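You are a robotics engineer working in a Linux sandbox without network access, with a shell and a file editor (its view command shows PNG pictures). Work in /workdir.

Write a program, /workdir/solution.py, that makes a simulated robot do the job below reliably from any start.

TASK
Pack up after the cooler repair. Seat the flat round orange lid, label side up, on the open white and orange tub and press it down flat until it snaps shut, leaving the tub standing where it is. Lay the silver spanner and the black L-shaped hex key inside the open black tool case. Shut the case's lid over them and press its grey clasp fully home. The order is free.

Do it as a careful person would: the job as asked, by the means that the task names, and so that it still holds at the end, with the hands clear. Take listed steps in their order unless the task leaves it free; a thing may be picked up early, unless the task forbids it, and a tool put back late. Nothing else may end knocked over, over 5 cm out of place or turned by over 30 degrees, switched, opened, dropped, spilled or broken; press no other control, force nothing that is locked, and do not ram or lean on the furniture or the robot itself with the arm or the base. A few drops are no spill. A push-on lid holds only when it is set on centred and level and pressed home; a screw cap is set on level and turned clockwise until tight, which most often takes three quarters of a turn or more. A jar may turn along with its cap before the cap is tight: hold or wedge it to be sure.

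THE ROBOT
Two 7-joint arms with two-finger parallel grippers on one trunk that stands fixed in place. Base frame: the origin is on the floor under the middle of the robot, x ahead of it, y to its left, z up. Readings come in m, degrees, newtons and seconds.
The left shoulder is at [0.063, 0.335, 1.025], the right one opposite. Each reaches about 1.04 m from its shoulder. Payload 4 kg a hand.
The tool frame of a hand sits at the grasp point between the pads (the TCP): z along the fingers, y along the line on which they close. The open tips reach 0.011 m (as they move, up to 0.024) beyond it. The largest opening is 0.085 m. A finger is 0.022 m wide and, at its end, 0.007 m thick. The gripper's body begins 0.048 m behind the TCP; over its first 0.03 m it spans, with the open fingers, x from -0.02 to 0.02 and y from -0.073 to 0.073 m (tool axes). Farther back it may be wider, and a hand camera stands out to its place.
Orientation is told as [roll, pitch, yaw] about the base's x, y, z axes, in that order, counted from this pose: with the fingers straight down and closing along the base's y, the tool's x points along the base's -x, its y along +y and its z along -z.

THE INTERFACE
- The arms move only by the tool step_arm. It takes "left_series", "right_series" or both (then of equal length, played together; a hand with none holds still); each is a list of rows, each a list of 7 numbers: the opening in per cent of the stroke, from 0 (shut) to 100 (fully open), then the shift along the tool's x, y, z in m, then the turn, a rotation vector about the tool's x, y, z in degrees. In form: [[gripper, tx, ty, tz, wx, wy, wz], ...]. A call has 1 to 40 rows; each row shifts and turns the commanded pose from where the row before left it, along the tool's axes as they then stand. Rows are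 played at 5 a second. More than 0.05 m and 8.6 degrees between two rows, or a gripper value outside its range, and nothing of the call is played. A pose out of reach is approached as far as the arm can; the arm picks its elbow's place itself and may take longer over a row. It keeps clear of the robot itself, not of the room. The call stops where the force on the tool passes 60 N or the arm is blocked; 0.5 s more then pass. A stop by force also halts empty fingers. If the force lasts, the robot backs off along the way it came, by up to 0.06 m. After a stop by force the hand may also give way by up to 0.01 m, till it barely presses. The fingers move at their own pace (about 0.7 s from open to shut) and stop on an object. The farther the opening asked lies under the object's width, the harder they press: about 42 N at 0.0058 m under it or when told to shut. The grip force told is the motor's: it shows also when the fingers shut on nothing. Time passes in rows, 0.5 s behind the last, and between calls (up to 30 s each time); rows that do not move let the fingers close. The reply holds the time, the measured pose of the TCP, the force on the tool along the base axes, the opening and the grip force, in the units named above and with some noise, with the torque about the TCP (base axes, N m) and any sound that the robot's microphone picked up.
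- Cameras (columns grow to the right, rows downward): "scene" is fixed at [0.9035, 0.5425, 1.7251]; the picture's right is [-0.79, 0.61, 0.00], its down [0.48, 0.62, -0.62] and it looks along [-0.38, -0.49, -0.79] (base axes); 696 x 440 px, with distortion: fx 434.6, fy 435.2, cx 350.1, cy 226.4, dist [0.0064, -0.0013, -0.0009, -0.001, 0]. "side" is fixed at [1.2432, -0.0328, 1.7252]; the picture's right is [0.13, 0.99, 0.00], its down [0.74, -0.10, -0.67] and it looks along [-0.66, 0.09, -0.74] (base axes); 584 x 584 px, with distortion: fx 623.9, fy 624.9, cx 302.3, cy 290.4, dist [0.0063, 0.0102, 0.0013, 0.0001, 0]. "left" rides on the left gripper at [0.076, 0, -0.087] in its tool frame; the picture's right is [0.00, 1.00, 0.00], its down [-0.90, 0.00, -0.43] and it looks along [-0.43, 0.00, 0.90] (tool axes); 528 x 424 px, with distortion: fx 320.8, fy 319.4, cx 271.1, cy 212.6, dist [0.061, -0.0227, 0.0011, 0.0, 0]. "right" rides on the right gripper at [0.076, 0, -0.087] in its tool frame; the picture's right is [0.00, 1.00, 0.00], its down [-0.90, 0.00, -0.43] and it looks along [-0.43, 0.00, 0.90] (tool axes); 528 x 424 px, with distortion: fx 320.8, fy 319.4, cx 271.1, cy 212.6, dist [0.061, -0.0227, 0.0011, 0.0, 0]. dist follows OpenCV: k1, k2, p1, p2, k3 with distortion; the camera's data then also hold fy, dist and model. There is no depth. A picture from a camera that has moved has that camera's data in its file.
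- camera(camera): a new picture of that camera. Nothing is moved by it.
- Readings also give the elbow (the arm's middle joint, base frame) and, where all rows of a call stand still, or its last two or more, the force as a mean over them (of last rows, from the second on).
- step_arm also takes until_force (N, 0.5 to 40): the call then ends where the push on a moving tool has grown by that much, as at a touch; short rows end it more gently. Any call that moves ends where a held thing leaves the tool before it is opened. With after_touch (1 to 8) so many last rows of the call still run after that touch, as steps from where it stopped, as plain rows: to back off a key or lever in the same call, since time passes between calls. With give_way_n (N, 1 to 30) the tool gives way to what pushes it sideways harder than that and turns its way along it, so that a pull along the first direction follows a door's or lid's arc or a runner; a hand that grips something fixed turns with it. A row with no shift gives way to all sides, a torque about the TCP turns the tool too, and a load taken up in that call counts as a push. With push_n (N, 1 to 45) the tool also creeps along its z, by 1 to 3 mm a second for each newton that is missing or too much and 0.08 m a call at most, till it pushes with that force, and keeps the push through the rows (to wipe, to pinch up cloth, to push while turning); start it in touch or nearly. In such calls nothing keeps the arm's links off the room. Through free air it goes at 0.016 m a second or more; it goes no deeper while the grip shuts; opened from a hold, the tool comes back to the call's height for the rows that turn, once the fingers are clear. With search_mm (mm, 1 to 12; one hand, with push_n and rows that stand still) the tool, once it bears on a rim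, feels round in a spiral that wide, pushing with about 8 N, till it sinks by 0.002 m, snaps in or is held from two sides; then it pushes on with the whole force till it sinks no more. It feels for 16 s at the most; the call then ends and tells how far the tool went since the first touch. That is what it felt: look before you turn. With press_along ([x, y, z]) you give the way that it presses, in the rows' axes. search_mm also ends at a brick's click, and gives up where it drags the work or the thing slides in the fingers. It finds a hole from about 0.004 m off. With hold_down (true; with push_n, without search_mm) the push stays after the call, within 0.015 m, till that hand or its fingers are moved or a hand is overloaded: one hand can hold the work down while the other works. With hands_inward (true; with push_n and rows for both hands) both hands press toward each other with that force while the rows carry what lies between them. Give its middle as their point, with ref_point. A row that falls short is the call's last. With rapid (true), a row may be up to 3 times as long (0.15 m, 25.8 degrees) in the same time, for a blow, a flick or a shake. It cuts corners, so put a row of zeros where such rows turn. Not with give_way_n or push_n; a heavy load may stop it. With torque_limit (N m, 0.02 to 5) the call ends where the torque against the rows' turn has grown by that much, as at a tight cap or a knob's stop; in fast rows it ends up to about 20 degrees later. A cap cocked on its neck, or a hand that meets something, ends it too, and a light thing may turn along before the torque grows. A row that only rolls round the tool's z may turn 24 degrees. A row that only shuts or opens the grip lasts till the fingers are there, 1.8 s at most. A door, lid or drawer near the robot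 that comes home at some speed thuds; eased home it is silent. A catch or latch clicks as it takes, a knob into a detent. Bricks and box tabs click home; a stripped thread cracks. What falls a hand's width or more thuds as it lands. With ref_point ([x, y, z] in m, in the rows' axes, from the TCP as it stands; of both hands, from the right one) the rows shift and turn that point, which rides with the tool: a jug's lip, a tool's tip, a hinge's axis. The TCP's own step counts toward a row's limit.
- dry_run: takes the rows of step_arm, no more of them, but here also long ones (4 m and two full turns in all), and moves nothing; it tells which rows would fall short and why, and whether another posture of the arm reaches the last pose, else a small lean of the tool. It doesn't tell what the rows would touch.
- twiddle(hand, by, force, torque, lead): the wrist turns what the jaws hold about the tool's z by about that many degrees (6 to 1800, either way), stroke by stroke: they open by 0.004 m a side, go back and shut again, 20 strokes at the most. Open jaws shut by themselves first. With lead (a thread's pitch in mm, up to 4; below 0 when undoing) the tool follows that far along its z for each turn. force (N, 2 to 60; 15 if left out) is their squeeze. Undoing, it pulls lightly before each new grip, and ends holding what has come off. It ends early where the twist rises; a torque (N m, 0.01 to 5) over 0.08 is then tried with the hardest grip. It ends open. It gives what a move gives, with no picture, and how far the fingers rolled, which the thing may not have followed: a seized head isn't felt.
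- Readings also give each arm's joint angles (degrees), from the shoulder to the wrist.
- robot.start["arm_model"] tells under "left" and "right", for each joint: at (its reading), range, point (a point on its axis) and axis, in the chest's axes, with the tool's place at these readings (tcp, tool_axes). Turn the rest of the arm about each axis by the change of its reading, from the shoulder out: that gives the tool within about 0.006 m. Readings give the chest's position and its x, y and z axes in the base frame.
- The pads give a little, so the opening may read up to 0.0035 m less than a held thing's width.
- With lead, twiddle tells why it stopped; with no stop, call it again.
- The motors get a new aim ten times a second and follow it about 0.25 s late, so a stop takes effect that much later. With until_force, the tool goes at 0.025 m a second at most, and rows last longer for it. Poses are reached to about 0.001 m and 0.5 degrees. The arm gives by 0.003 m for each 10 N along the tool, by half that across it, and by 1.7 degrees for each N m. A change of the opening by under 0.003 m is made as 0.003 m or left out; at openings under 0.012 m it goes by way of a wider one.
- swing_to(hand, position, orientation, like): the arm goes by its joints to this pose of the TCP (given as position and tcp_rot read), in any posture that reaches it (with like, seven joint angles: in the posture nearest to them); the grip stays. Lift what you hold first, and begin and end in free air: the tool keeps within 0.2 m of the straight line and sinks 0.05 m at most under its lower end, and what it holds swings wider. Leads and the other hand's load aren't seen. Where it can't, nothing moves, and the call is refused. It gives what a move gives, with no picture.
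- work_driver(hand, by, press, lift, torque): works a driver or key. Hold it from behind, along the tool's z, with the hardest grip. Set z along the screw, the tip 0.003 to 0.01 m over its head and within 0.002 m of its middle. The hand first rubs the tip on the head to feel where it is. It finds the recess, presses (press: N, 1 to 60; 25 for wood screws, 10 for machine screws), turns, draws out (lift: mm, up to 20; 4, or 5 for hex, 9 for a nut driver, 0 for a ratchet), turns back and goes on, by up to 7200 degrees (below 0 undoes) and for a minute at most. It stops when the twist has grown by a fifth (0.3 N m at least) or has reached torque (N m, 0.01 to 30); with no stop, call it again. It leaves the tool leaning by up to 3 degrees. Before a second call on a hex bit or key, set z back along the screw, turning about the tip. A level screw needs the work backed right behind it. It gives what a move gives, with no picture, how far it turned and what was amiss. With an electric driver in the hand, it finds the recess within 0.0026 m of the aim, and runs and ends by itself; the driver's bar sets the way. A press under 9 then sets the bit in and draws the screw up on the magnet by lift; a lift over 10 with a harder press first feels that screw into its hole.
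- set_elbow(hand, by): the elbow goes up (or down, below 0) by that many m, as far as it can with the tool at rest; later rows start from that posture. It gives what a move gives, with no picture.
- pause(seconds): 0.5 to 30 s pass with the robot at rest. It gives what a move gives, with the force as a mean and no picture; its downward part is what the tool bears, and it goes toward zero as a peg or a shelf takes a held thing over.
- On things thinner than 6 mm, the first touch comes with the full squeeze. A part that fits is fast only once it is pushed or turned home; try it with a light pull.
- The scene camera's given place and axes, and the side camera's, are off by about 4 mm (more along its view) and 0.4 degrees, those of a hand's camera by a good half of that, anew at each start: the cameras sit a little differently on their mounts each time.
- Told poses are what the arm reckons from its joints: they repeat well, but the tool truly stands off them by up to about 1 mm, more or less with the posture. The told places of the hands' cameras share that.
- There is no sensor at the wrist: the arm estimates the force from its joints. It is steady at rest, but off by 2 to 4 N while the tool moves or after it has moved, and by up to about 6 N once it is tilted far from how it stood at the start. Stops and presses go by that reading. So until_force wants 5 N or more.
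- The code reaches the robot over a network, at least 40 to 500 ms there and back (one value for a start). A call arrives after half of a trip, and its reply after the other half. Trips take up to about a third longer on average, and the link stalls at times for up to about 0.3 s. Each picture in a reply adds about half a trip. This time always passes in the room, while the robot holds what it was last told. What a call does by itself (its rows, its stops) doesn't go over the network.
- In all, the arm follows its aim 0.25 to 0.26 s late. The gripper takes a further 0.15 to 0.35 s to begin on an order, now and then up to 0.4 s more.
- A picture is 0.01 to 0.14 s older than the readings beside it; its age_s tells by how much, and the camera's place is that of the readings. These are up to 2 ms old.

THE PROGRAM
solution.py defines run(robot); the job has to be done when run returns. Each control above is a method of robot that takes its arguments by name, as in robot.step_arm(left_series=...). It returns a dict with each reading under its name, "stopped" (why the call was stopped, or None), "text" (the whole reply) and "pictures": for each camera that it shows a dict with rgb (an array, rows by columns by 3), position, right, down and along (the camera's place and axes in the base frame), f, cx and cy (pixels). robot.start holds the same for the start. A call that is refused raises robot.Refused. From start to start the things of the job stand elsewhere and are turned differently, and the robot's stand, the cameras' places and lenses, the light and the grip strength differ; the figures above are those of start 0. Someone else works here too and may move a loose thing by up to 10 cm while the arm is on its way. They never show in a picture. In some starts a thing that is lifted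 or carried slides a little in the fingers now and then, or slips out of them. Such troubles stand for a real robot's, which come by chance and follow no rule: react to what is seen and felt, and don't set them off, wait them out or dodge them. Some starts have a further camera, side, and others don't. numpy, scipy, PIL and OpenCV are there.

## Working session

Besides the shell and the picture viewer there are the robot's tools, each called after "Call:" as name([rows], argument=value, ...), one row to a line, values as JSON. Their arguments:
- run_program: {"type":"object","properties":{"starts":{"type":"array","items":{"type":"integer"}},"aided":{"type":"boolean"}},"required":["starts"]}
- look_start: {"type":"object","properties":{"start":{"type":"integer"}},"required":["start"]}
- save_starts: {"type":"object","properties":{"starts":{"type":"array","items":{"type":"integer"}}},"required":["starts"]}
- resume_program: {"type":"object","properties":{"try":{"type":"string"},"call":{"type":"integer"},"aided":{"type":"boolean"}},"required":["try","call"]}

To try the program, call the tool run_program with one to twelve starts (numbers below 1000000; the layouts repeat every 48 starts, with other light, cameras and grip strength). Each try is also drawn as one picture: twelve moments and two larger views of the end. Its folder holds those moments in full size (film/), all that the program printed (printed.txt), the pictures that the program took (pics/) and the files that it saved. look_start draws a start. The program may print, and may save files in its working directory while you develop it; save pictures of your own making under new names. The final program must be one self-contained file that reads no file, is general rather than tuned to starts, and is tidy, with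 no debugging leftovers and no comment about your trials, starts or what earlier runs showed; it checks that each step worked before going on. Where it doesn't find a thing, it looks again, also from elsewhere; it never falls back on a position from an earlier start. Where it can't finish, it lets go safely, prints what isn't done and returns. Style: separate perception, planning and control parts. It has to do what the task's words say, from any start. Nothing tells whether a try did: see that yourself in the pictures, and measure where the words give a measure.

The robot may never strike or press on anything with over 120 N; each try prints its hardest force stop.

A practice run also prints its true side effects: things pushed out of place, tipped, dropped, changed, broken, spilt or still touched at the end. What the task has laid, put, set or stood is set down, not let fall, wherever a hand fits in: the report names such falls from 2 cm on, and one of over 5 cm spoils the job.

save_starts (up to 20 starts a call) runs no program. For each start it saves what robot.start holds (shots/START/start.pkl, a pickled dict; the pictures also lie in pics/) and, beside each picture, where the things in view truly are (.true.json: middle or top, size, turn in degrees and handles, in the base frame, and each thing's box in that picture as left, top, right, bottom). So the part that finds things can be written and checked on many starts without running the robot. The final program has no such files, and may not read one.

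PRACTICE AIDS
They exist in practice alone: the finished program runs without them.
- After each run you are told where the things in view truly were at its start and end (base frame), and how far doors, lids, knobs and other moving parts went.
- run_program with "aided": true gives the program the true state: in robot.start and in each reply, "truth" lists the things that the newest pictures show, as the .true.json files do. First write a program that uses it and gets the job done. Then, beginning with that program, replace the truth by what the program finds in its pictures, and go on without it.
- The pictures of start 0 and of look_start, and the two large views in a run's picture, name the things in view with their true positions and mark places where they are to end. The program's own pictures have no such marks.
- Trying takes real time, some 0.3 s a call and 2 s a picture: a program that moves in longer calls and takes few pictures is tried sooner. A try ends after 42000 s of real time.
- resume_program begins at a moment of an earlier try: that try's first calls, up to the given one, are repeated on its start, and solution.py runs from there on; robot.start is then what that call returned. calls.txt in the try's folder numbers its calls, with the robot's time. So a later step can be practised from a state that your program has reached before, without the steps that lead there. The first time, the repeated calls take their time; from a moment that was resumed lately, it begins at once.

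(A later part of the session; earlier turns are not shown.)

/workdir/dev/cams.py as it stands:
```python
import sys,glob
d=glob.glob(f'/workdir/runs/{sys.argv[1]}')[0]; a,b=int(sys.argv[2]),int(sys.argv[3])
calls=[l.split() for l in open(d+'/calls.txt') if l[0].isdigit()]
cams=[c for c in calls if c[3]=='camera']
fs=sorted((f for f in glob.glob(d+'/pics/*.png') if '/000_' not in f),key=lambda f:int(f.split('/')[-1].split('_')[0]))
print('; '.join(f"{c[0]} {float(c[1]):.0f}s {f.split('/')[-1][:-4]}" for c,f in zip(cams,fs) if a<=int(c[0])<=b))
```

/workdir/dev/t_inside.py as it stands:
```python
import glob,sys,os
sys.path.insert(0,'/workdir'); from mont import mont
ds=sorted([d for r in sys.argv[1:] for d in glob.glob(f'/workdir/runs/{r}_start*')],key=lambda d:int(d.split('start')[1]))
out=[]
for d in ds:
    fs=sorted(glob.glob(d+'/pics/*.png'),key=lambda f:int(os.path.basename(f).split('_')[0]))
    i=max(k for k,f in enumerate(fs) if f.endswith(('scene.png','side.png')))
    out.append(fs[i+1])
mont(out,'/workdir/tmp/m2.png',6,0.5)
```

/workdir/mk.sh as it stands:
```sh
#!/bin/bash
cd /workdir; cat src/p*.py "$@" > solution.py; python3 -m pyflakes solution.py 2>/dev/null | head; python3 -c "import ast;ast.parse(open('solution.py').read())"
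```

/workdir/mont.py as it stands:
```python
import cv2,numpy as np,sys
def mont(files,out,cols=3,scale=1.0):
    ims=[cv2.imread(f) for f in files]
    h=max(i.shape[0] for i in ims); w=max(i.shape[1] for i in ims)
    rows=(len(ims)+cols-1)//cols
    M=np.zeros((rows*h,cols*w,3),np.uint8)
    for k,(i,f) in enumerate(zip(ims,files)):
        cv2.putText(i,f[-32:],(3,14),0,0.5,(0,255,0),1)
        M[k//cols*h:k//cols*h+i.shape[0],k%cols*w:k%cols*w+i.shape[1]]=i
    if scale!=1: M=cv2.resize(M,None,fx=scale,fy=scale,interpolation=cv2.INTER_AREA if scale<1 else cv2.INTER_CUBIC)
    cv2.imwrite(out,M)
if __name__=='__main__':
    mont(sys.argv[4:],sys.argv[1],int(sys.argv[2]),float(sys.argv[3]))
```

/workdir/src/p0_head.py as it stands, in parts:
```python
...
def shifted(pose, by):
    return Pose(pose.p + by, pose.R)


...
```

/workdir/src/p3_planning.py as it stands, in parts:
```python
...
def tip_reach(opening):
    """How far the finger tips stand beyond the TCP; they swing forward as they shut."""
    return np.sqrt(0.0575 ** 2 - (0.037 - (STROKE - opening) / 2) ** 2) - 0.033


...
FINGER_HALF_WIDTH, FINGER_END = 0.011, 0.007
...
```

View /workdir/tmp/m.png

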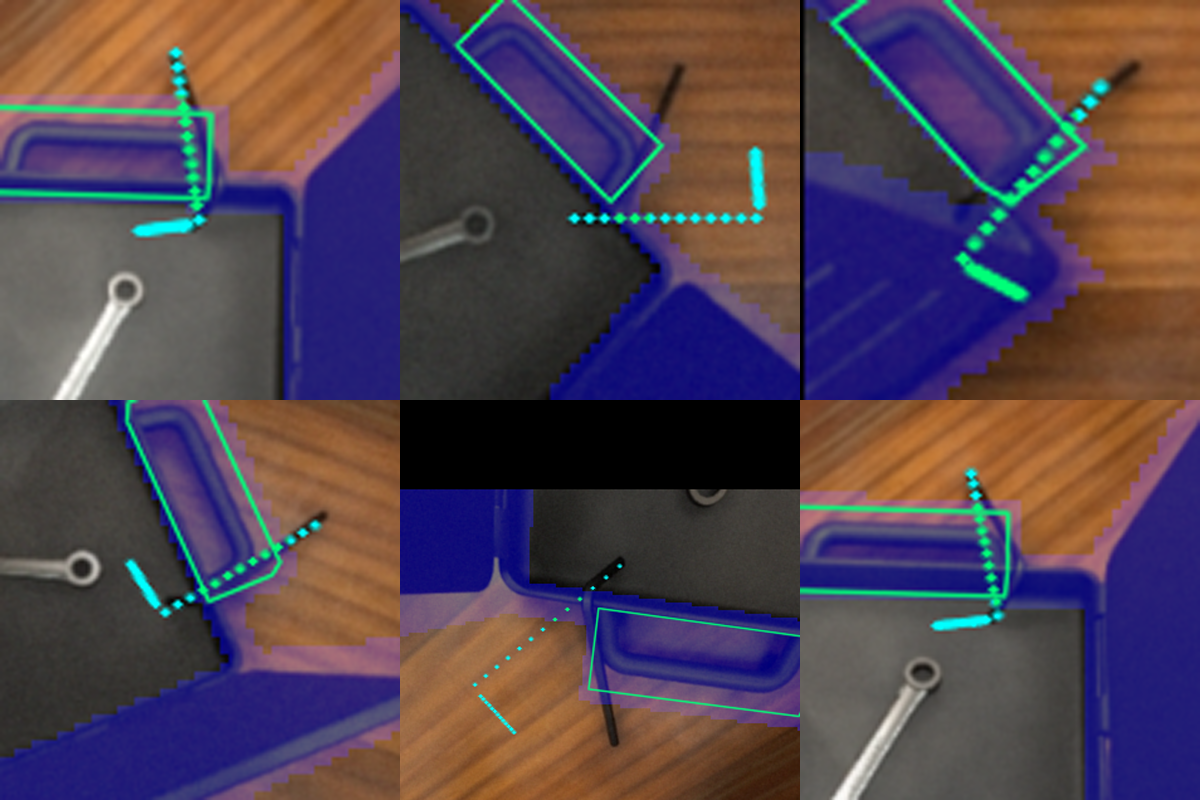

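```bash
cd /workdir && PYTHONPATH=. python3 - <<'E'
from dev.ed import sub
sub('p3','''    tips = np.array(list(itertools.product(np.linspace(-1, 1, 9) * FINGER_HALF_WIDTH, np.linspace(-1, 1, 9) * FINGER_END,
                                           tip_reach(0) - np.linspace(0, 0.012, 9)))) @ now.R.T + on_rim.p
    pushed = shifted(on_rim, -((tips[tips[:, 2] < rim[2] + 0.005] - rim) @ way).max() * way)
''','''    spans = np.linspace((-FINGER_HALF_WIDTH, -FINGER_END, -0.012), (FINGER_HALF_WIDTH, FINGER_END, 0), 9).T
    tips = on_rim.p - rim + (np.array(list(itertools.product(*spans))) + (0, 0, tip_reach(0))) @ now.R.T
    pushed = shifted(on_rim, -(tips[tips[:, 2] < 0.005] @ way).max() * way)     # by what is lower than the lid's top
''')
E
./mk.sh; awk 'length>120' src/*.py; mkdir -p tmp/src_085; cp src/p*.py tmp/src_085/
```

```text
(no output)
```

Call:
run_program(starts=[339,341,347,348,355,358,368,376,378,381])

```text
start 339: the program ran to its end; ended at 724 s after 331 calls; force stops 0; side effects: none; picture: runs/085_start339/film.png
truly, at the start (base frame, m): hand cleaner tub middle [0.75, 0.282, 0.925], turned 104.0 degrees; spanner middle [0.771, -0.16, 0.883], turned 15.0 degrees; tool case top [0.592, 0.042, 0.884], turned 80.0 degrees; hex key middle [0.626, -0.305, 0.882], turned 28.0 degrees; tool case lid middle [0.574, -0.063, 1.01], turned to 92.1 degrees (shut 0.0, open 105.0); tool case clasp middle [0.612, 0.158, 0.889], turned to 75.0 degrees (shut 0.0, open 75.0); tool case middle [0.61, 0.042, 0.893], turned 80.0 degrees
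truly, at the end (base frame, m): hand cleaner tub middle [0.751, 0.283, 0.925], turned 103.0 degrees; spanner middle [0.62, 0.055, 0.887], turned 18.0 degrees; tool case top [0.601, 0.037, 0.884], turned 79.0 degrees; hex key middle [0.574, 0.095, 0.886], turned 169.0 degrees; tool case lid middle [0.601, 0.038, 0.91], turned to -0.0 degrees (shut 0.0, open 105.0); tool case clasp middle [0.621, 0.145, 0.905], turned to 0.0 degrees (shut 0.0, open 75.0)
truly, parts that move: tool case lid turns from 0 (shut) to 105 (open) degrees: 92.1 at the start, -0 to 105 on the way, -0 at the end; tool case clasp turns from 0 (shut) to 75 (open) degrees: 75 at the start, -0 to 75 on the way, 0 at the end; cooler latch turns from 0 (shut) to 90 (open) degrees: -0 at the start, -0 to -0 on the way, -0 at the end; plain end carrying handle turns from 0 (shut) to 168 (open) degrees: -0 at the start, -0 to -0 on the way, -0 at the end; cooler lid turns from 0 (shut) to 100 (open) degrees: -0 at the start, -0 to -0 on the way, -0 at the end
setback: the right arm was stopped: stopped in row 10 (right hand): the held thing left the tool; the commanded pose is now the measured one
setback: the right arm was stopped: stopped in row 4 (right hand): the held thing left the tool; the commanded pose is now the measured one
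setback: the right arm was stopped: stopped in row 6 (right hand): the held thing left the tool; the commanded pose is now the measured one
setback: the right arm was stopped: stopped in row 2 (right hand): the held thing left the tool; the commanded pose is now the measured one
done

start 341: the program ran to its end; ended at 456 s after 209 calls; force stops 0; side effects: none; picture: runs/085_start341/film.png
truly, at the start (base frame, m): hand cleaner tub middle [0.696, 0.323, 0.925], turned 56.0 degrees; spanner middle [0.658, -0.431, 0.883], turned -75.0 degrees; tool case top [0.624, -0.092, 0.884], turned 95.0 degrees; hex key middle [0.607, -0.273, 0.882], turned -120.0 degrees; tool case lid middle [0.634, -0.198, 1.01], turned to 92.1 degrees (shut 0.0, open 105.0); tool case clasp middle [0.613, 0.025, 0.889], turned to 75.0 degrees (shut 0.0, open 75.0); lid middle [0.52, 0.32, 0.885], turned -90.0 degrees
truly, at the end (base frame, m): hand cleaner tub middle [0.696, 0.323, 0.925], turned 56.0 degrees; spanner middle [0.626, -0.081, 0.887], turned 0.0 degrees; tool case top [0.629, -0.094, 0.884], turned 95.0 degrees; hex key middle [0.621, -0.144, 0.886], turned 166.0 degrees; tool case lid middle [0.629, -0.094, 0.91], turned to -0.0 degrees (shut 0.0, open 105.0); tool case clasp middle [0.619, 0.015, 0.905], turned to 0.0 degrees (shut 0.0, open 75.0)
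truly, parts that move: tool case lid turns from 0 (shut) to 105 (open) degrees: 92.1 at the start, -0 to 105 on the way, -0 at the end; tool case clasp turns from 0 (shut) to 75 (open) degrees: 75 at the start, 0 to 75 on the way, 0 at the end; cooler latch turns from 0 (shut) to 90 (open) degrees: -0 at the start, -0 to -0 on the way, -0 at the end; cooler lid turns from 0 (shut) to 100 (open) degrees: -0 at the start, -0 to -0 on the way, -0 at the end; plain end carrying handle turns from 0 (shut) to 168 (open) degrees: -0 at the start, -0 to -0 on the way, -0 at the end
done

start 347: the program ran to its end; ended at 525 s after 249 calls; force stops 0; side effects: none; picture: runs/085_start347/film.png
truly, at the start (base frame, m): hand cleaner tub middle [0.61, 0.407, 0.925], turned -170.0 degrees; spanner middle [0.597, -0.409, 0.883], turned 69.0 degrees; tool case top [0.517, 0.038, 0.884], turned 70.0 degrees; hex key middle [0.474, -0.466, 0.882], turned -157.0 degrees; tool case lid middle [0.48, -0.062, 1.01], turned to 92.1 degrees (shut 0.0, open 105.0); tool case clasp middle [0.558, 0.148, 0.889], turned to 75.0 degrees (shut 0.0, open 75.0); lid middle [0.47, 0.32, 0.885], turned -90.0 degrees; tool case middle [0.535, 0.035, 0.893], turned 70.0 degrees
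truly, at the end (base frame, m): hand cleaner tub middle [0.61, 0.407, 0.925], turned -170.0 degrees; spanner middle [0.534, 0.028, 0.887], turned -157.0 degrees; tool case top [0.521, 0.034, 0.884], turned 69.0 degrees; hex key middle [0.501, 0.108, 0.886], turned -38.0 degrees; tool case lid middle [0.521, 0.035, 0.91], turned to -0.0 degrees (shut 0.0, open 105.0); tool case clasp middle [0.561, 0.137, 0.905], turned to 0.0 degrees (shut 0.0, open 75.0); lid middle [0.61, 0.407, 0.968], turned -91.0 degrees
truly, parts that move: tool case lid turns from 0 (shut) to 105 (open) degrees: 92.1 at the start, -0 to 105 on the way, -0 at the end; tool case clasp turns from 0 (shut) to 75 (open) degrees: 75 at the start, -0 to 75 on the way, 0 at the end; cooler latch turns from 0 (shut) to 90 (open) degrees: -0 at the start, -0 to -0 on the way, -0 at the end; cooler lid turns from 0 (shut) to 100 (open) degrees: -0 at the start, -0 to -0 on the way, -0 at the end; plain end carrying handle turns from 0 (shut) to 168 (open) degrees: -0 at the start, -0 to -0 on the way, -0 at the end
done

start 348: the program ran to its end; ended at 484 s after 248 calls; force stops 0; side effects: none; picture: runs/085_start348/film.png
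truly, at the start (base frame, m): hand cleaner tub middle [0.805, 0.082, 0.925], turned 122.0 degrees; spanner middle [0.629, -0.462, 0.883], turned -63.0 degrees; tool case top [0.548, 0.009, 0.884], turned 89.0 degrees; hex key middle [0.544, -0.173, 0.882], turned -94.0 degrees; tool case lid middle [0.547, -0.098, 1.01], turned to 92.1 degrees (shut 0.0, open 105.0); tool case clasp middle [0.549, 0.127, 0.889], turned to 75.0 degrees (shut 0.0, open 75.0); lid middle [0.52, 0.22, 0.885], turned -90.0 degrees; tool case middle [0.566, 0.012, 0.893], turned 89.0 degrees
truly, at the end (base frame, m): hand cleaner tub middle [0.806, 0.081, 0.925], turned 122.0 degrees; spanner middle [0.563, 0.024, 0.887], turned 27.0 degrees; tool case top [0.549, 0.009, 0.884], turned 89.0 degrees; hex key middle [0.6, -0.017, 0.886], turned -155.0 degrees; tool case lid middle [0.549, 0.01, 0.91], turned to -0.0 degrees (shut 0.0, open 105.0); tool case clasp middle [0.551, 0.119, 0.905], turned to 0.0 degrees (shut 0.0, open 75.0)
truly, parts that move: tool case lid turns from 0 (shut) to 105 (open) degrees: 92.1 at the start, -0 to 92.1 on the way, -0 at the end; tool case clasp turns from 0 (shut) to 75 (open) degrees: 75 at the start, -0 to 75 on the way, 0 at the end; cooler latch turns from 0 (shut) to 90 (open) degrees: -0 at the start, -0 to -0 on the way, -0 at the end; cooler lid turns from 0 (shut) to 100 (open) degrees: -0 at the start, -0 to -0 on the way, -0 at the end; plain end carrying handle turns from 0 (shut) to 168 (open) degrees: -0 at the start, -0 to -0 on the way, -0 at the end
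done

start 355: the program ran to its end; ended at 600 s after 285 calls; force stops 0; side effects: none; picture: runs/085_start355/film.png
truly, at the start (base frame, m): hand cleaner tub middle [0.723, 0.349, 0.925], turned -86.0 degrees; spanner middle [0.664, -0.383, 0.883], turned 29.0 degrees; tool case top [0.555, 0.047, 0.884], turned 141.0 degrees; hex key middle [0.783, -0.32, 0.882], turned 86.0 degrees; tool case lid middle [0.638, -0.02, 1.01], turned to 92.1 degrees (shut 0.0, open 105.0); tool case clasp middle [0.463, 0.121, 0.889], turned to 75.0 degrees (shut 0.0, open 75.0); tool case middle [0.564, 0.063, 0.893], turned 141.0 degrees
truly, at the end (base frame, m): hand cleaner tub middle [0.723, 0.349, 0.925], turned -86.0 degrees; spanner middle [0.553, 0.043, 0.887], turned 14.0 degrees; tool case top [0.563, 0.054, 0.884], turned 142.0 degrees; hex key middle [0.557, 0.105, 0.886], turned 19.0 degrees; tool case lid middle [0.562, 0.054, 0.91], turned to -0.0 degrees (shut 0.0, open 105.0); tool case clasp middle [0.475, 0.121, 0.905], turned to 0.0 degrees (shut 0.0, open 75.0)
truly, parts that move: tool case lid turns from 0 (shut) to 105 (open) degrees: 92.1 at the start, -0 to 105 on the way, -0 at the end; tool case clasp turns from 0 (shut) to 75 (open) degrees: 75 at the start, -0 to 75 on the way, 0 at the end; cooler latch turns from 0 (shut) to 90 (open) degrees: -0 at the start, -0 to -0 on the way, -0 at the end; plain end carrying handle turns from 0 (shut) to 168 (open) degrees: -0 at the start, -0 to -0 on the way, -0 at the end; cooler lid turns from 0 (shut) to 100 (open) degrees: -0 at the start, -0 to -0 on the way, -0 at the end
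setback: the right arm was stopped: stopped in row 4 (right hand): the held thing left the tool; the commanded pose is now the measured one
done

start 358: the program ran to its end; ended at 671 s after 392 calls; force stops 0; side effects: none; picture: runs/085_start358/film.png
truly, at the start (base frame, m): hand cleaner tub middle [0.654, 0.367, 0.925], turned 105.0 degrees; spanner middle [0.645, -0.507, 0.883], turned -168.0 degrees; tool case top [0.657, -0.082, 0.884], turned 70.0 degrees; hex key middle [0.661, -0.281, 0.882], turned -155.0 degrees; tool case lid middle [0.621, -0.182, 1.01], turned to 92.1 degrees (shut 0.0, open 105.0); tool case clasp middle [0.696, 0.029, 0.889], turned to 75.0 degrees (shut 0.0, open 75.0)
truly, at the end (base frame, m): hand cleaner tub middle [0.654, 0.367, 0.925], turned 106.0 degrees; tool case top [0.658, -0.087, 0.884], turned 73.0 degrees; tool case lid middle [0.658, -0.087, 0.91], turned to -0.0 degrees (shut 0.0, open 105.0); tool case clasp middle [0.689, 0.018, 0.905], turned to 0.0 degrees (shut 0.0, open 75.0); lid middle [0.654, 0.367, 0.968], turned -89.0 degrees
truly, parts that move: tool case lid turns from 0 (shut) to 105 (open) degrees: 92.1 at the start, -0 to 105 on the way, -0 at the end; tool case clasp turns from 0 (shut) to 75 (open) degrees: 75 at the start, -0 to 75 on the way, 0 at the end; cooler latch turns from 0 (shut) to 90 (open) degrees: -0 at the start, -0 to -0 on the way, -0 at the end; cooler lid turns from 0 (shut) to 100 (open) degrees: -0 at the start, -0 to -0 on the way, -0 at the end; plain end carrying handle turns from 0 (shut) to 168 (open) degrees: -0 at the start, -0 to -0 on the way, -0 at the end
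setback: the right arm was stopped: stopped in row 7 (right hand): the held thing left the tool; the commanded pose is now the measured one
setback: the right arm was stopped: stopped in row 8 (right hand): the held thing left the tool; the commanded pose is now the measured one
setback: swing_to was refused: it found no way there; nothing moved
setback: lid and tub are not seen side by side
setback: the lid is not seen
done

start 368: the program ran to its end; ended at 492 s after 262 calls; force stops 0; side effects: none; picture: runs/085_start368/film.png
truly, at the start (base frame, m): hand cleaner tub middle [0.724, 0.35, 0.925], turned 0.0 degrees; spanner middle [0.485, -0.149, 0.883], turned -19.0 degrees; tool case top [0.768, 0.097, 0.884], turned -3.0 degrees; hex key middle [0.685, -0.182, 0.882], turned -40.0 degrees; tool case lid middle [0.663, 0.103, 1.01], turned to 91.5 degrees (shut 0.0, open 105.0); tool case clasp middle [0.886, 0.09, 0.889], turned to 75.0 degrees (shut 0.0, open 75.0)
truly, at the end (base frame, m): hand cleaner tub middle [0.724, 0.35, 0.925], turned 0.0 degrees; spanner middle [0.776, 0.08, 0.887], turned -65.0 degrees; tool case top [0.772, 0.096, 0.884], turned -5.0 degrees; hex key middle [0.803, 0.153, 0.886], turned -56.0 degrees; tool case lid middle [0.772, 0.096, 0.91], turned to -0.0 degrees (shut 0.0, open 105.0); tool case clasp middle [0.881, 0.087, 0.905], turned to 0.0 degrees (shut 0.0, open 75.0)
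truly, parts that move: tool case lid turns from 0 (shut) to 105 (open) degrees: 91.5 at the start, -0 to 92.1 on the way, -0 at the end; tool case clasp turns from 0 (shut) to 75 (open) degrees: 75 at the start, -0 to 75 on the way, 0 at the end; cooler latch turns from 0 (shut) to 90 (open) degrees: -0 at the start, -0 to -0 on the way, -0 at the end; plain end carrying handle turns from 0 (shut) to 168 (open) degrees: -0 at the start, -0 to -0 on the way, -0 at the end; cooler lid turns from 0 (shut) to 100 (open) degrees: -0 at the start, -0 to -0 on the way, -0 at the end
done

start 376: the program ran to its end; ended at 507 s after 245 calls; force stops 0; side effects: none; picture: runs/085_start376/film.png
truly, at the start (base frame, m): hand cleaner tub middle [0.475, 0.485, 0.925], turned -109.0 degrees; spanner middle [0.702, -0.514, 0.883], turned 85.0 degrees; tool case top [0.527, 0.04, 0.884], turned 110.0 degrees; hex key middle [0.514, -0.249, 0.882], turned -156.0 degrees; tool case lid middle [0.563, -0.06, 1.01], turned to 92.1 degrees (shut 0.0, open 105.0); tool case clasp middle [0.487, 0.151, 0.889], turned to 75.0 degrees (shut 0.0, open 75.0); lid middle [0.47, 0.27, 0.885], turned -90.0 degrees; tool case middle [0.543, 0.049, 0.893], turned 110.0 degrees
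truly, at the end (base frame, m): hand cleaner tub middle [0.475, 0.485, 0.925], turned -109.0 degrees; spanner middle [0.528, 0.066, 0.887], turned 13.0 degrees; tool case top [0.529, 0.044, 0.884], turned 110.0 degrees; hex key middle [0.519, -0.004, 0.886], turned -170.0 degrees; tool case lid middle [0.529, 0.045, 0.91], turned to -0.0 degrees (shut 0.0, open 105.0); tool case clasp middle [0.492, 0.148, 0.905], turned to 0.0 degrees (shut 0.0, open 75.0); lid middle [0.475, 0.485, 0.968], turned -64.0 degrees
truly, parts that move: tool case lid turns from 0 (shut) to 105 (open) degrees: 92.1 at the start, -0 to 105 on the way, -0 at the end; tool case clasp turns from 0 (shut) to 75 (open) degrees: 75 at the start, -0 to 75 on the way, 0 at the end; cooler latch turns from 0 (shut) to 90 (open) degrees: -0 at the start, -0 to -0 on the way, -0 at the end; plain end carrying handle turns from 0 (shut) to 168 (open) degrees: -0 at the start, -0 to -0 on the way, -0 at the end; cooler lid turns from 0 (shut) to 100 (open) degrees: -0 at the start, -0 to -0 on the way, -0 at the end
done

start 378: the program ran to its end; ended at 398 s after 211 calls; force stops 0; side effects: none; picture: runs/085_start378/film.png
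truly, at the start (base frame, m): hand cleaner tub middle [0.827, 0.19, 0.925], turned 101.0 degrees; spanner middle [0.576, -0.351, 0.883], turned -4.0 degrees; tool case top [0.675, -0.053, 0.884], turned 102.0 degrees; hex key middle [0.637, -0.617, 0.882], turned -128.0 degrees; tool case lid middle [0.697, -0.157, 1.01], turned to 92.1 degrees (shut 0.0, open 105.0); tool case clasp middle [0.65, 0.062, 0.889], turned to 75.0 degrees (shut 0.0, open 75.0)
truly, at the end (base frame, m): hand cleaner tub middle [0.828, 0.19, 0.925], turned 101.0 degrees; spanner middle [0.667, -0.04, 0.887], turned 41.0 degrees; tool case top [0.683, -0.055, 0.884], turned 102.0 degrees; hex key middle [0.729, -0.072, 0.886], turned -159.0 degrees; tool case lid middle [0.683, -0.054, 0.91], turned to -0.0 degrees (shut 0.0, open 105.0); tool case clasp middle [0.661, 0.053, 0.905], turned to 0.0 degrees (shut 0.0, open 75.0)
truly, parts that move: tool case lid turns from 0 (shut) to 105 (open) degrees: 92.1 at the start, -0 to 92.2 on the way, -0 at the end; tool case clasp turns from 0 (shut) to 75 (open) degrees: 75 at the start, -0 to 75 on the way, 0 at the end; cooler latch turns from 0 (shut) to 90 (open) degrees: -0 at the start, -0 to -0 on the way, -0 at the end; plain end carrying handle turns from 0 (shut) to 168 (open) degrees: -0 at the start, -0 to -0 on the way, -0 at the end
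done

start 381: the program ran to its end; ended at 528 s after 250 calls; force stops 0; side effects: none; picture: runs/085_start381/film.png
truly, at the start (base frame, m): hand cleaner tub middle [0.63, 0.265, 0.925], turned -63.0 degrees; spanner middle [0.597, -0.384, 0.883], turned -108.0 degrees; tool case top [0.499, -0.054, 0.884], turned 93.0 degrees; hex key middle [0.605, -0.513, 0.882], turned 36.0 degrees; tool case lid middle [0.505, -0.16, 1.01], turned to 92.1 degrees (shut 0.0, open 105.0); tool case clasp middle [0.493, 0.063, 0.889], turned to 75.0 degrees (shut 0.0, open 75.0); lid middle [0.47, 0.27, 0.885], turned -90.0 degrees; tool case middle [0.517, -0.05, 0.893], turned 93.0 degrees
truly, at the end (base frame, m): hand cleaner tub middle [0.631, 0.265, 0.925], turned -63.0 degrees; spanner middle [0.504, -0.037, 0.887], turned -180.0 degrees; tool case top [0.506, -0.053, 0.884], turned 93.0 degrees; hex key middle [0.479, -0.083, 0.886], turned -19.0 degrees; tool case lid middle [0.506, -0.053, 0.91], turned to -0.0 degrees (shut 0.0, open 105.0); tool case clasp middle [0.501, 0.057, 0.905], turned to 0.0 degrees (shut 0.0, open 75.0); lid middle [0.631, 0.265, 0.968], turned -88.0 degrees
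truly, parts that move: tool case lid turns from 0 (shut) to 105 (open) degrees: 92.1 at the start, -0 to 105 on the way, -0 at the end; tool case clasp turns from 0 (shut) to 75 (open) degrees: 75 at the start, -0 to 75 on the way, 0 at the end; cooler latch turns from 0 (shut) to 90 (open) degrees: -0 at the start, -0 to -0 on the way, -0 at the end; cooler lid turns from 0 (shut) to 100 (open) degrees: -0 at the start, -0 to -0 on the way, -0 at the end; plain end carrying handle turns from 0 (shut) to 168 (open) degrees: -0 at the start, -0 to -0 on the way, -0 at the end
done
```

```bash
cd /workdir && cmp solution.py <(cat src/p*.py) && echo same && python3 dev/t_last.py 085 && python3 dev/t_inside.py 085; cat dev/t_last.py
```

```text
same
import glob,sys,cv2,numpy as np
sys.path.insert(0,'/workdir'); from mont import mont
ds=sorted([d for r in sys.argv[1:] for d in glob.glob(f'/workdir/runs/{r}_start*')],key=lambda d:int(d.split('start')[1]))
mont([sorted(glob.glob(d+'/film/*.png'))[-1] for d in ds],'/workdir/tmp/m1.png',4,0.62)
```

View /workdir/tmp/m1.png

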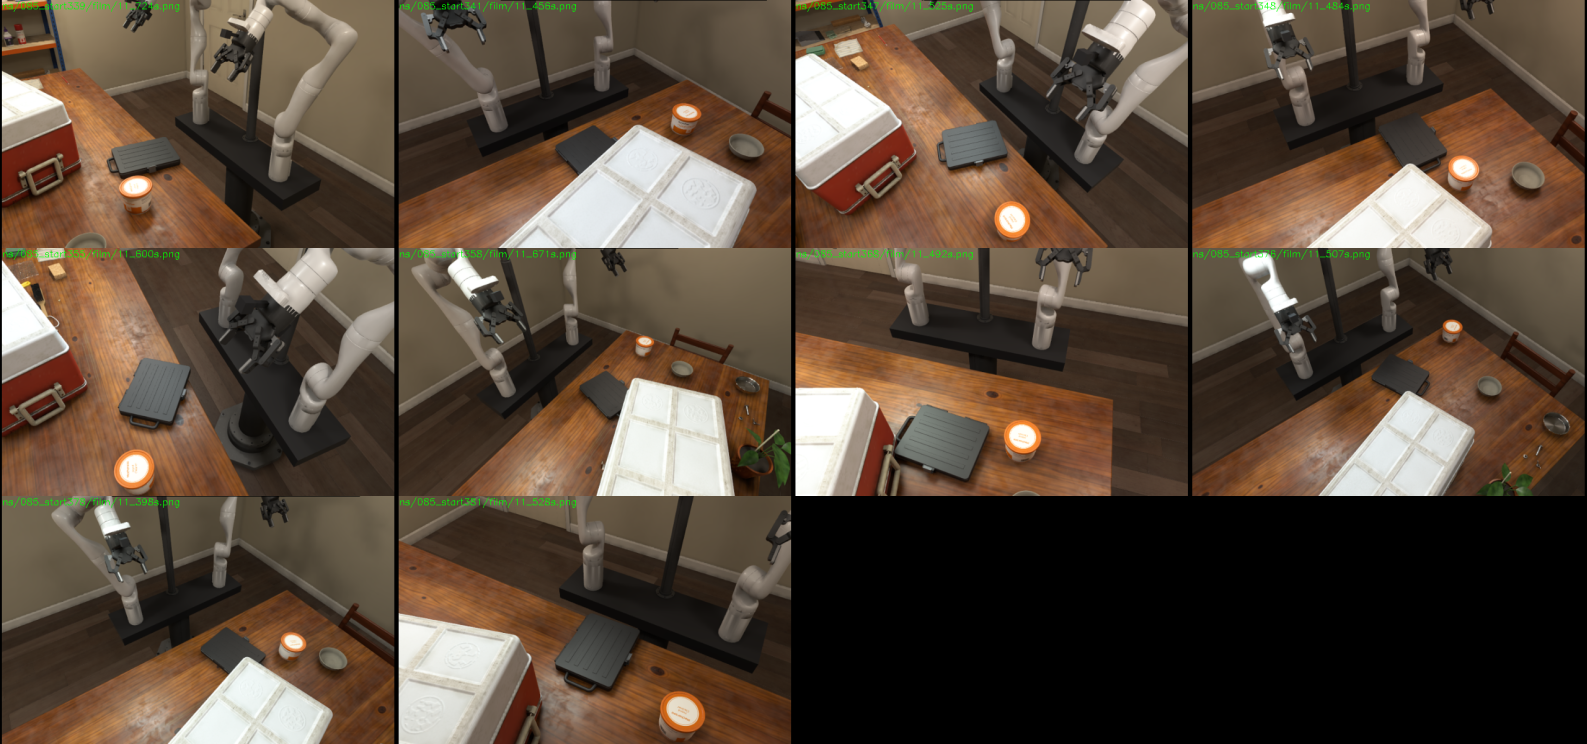

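View /workdir/tmp/m2.png

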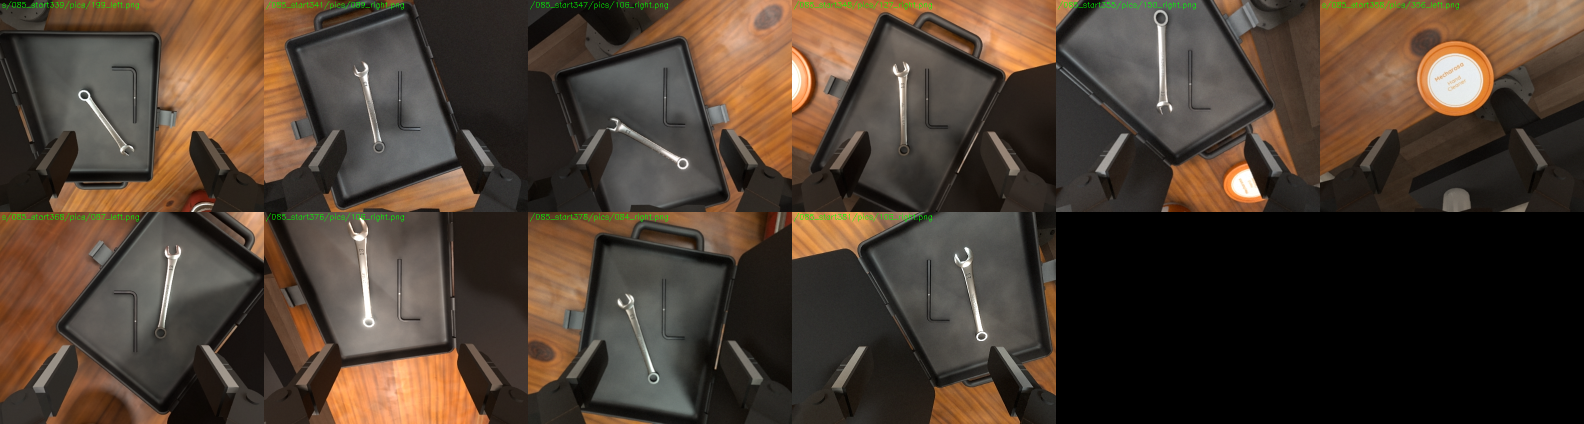

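```bash
cd /workdir && python3 dev/cams.py 085_start358 40 400; cat dev/t_inside.py; ls runs/085_start358/film
```

```text
41 96s 050_left; 42 96s 051_right; 43 98s 052_scene; 44 98s 053_side; 48 123s 058_right; 61 142s 073_left; 62 142s 074_right; 63 145s 075_scene; 64 145s 076_side; 68 150s 080_right; 75 161s 088_scene; 76 161s 089_side; 79 164s 092_scene; 80 164s 093_side; 89 176s 103_left; 90 176s 104_right; 91 177s 105_scene; 92 178s 106_side; 96 191s 111_right; 103 202s 119_scene; 104 202s 120_side; 111 210s 127_left; 112 210s 128_right; 113 212s 129_scene; 114 213s 130_side; 118 225s 135_right; 125 236s 142_scene; 126 236s 143_side; 129 243s 146_scene; 130 243s 147_side; 136 252s 153_scene; 137 252s 154_side; 138 252s 155_right; 141 257s 158_left; 142 258s 159_right; 143 259s 160_left; 144 260s 161_right; 151 280s 172_left; 152 280s 173_right; 155 290s 177_left; 167 319s 190_left; 168 320s 191_right; 172 339s 196_right; 181 357s 206_right; 204 404s 231_left; 205 404s 232_right; 206 406s 233_left; 207 406s 234_right; 211 412s 238_left; 218 427s 246_left; 234 459s 263_right; 244 469s 274_right; 254 478s 284_right; 264 488s 294_right; 282 519s 314_left; 283 520s 315_right; 284 522s 316_left; 285 522s 317_right; 289 526s 321_left; 293 529s 325_left; 297 532s 329_left; 301 535s 333_left; 309 542s 342_right; 314 548s 347_right; 318 550s 351_scene; 319 550s 352_side; 323 566s 356_left; 342 599s 376_right; 344 603s 378_right; 347 606s 381_right; 354 621s 389_right; 366 635s 401_left
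import glob,sys,os
sys.path.insert(0,'/workdir'); from mont import mont
ds=sorted([d for r in sys.argv[1:] for d in glob.glob(f'/workdir/runs/{r}_start*')],key=lambda d:int(d.split('start')[1]))
out=[]
for d in ds:
    fs=sorted(glob.glob(d+'/pics/*.png'),key=lambda f:int(os.path.basename(f).split('_')[0]))
    i=max(k for k,f in enumerate(fs) if f.endswith(('scene.png','side.png')))
    out.append(fs[i+1])
mont(out,'/workdir/tmp/m2.png',6,0.5)
00_0s.png
01_30s.png
02_82s.png
03_98s.png
04_145s.png
05_173s.png
06_225s.png
07_268s.png
08_354s.png
09_438s.png
10_579s.png
11_671s.png
```

```bash
cd /workdir && d=runs/085_start358/pics; python3 mont.py tmp/m.png 4 0.75 $d/155_right.png $d/246_left.png $d/263_right.png $d/274_right.png $d/284_right.png $d/294_right.png $d/314_left.png $d/356_left.png
```

```text
(no output)
```

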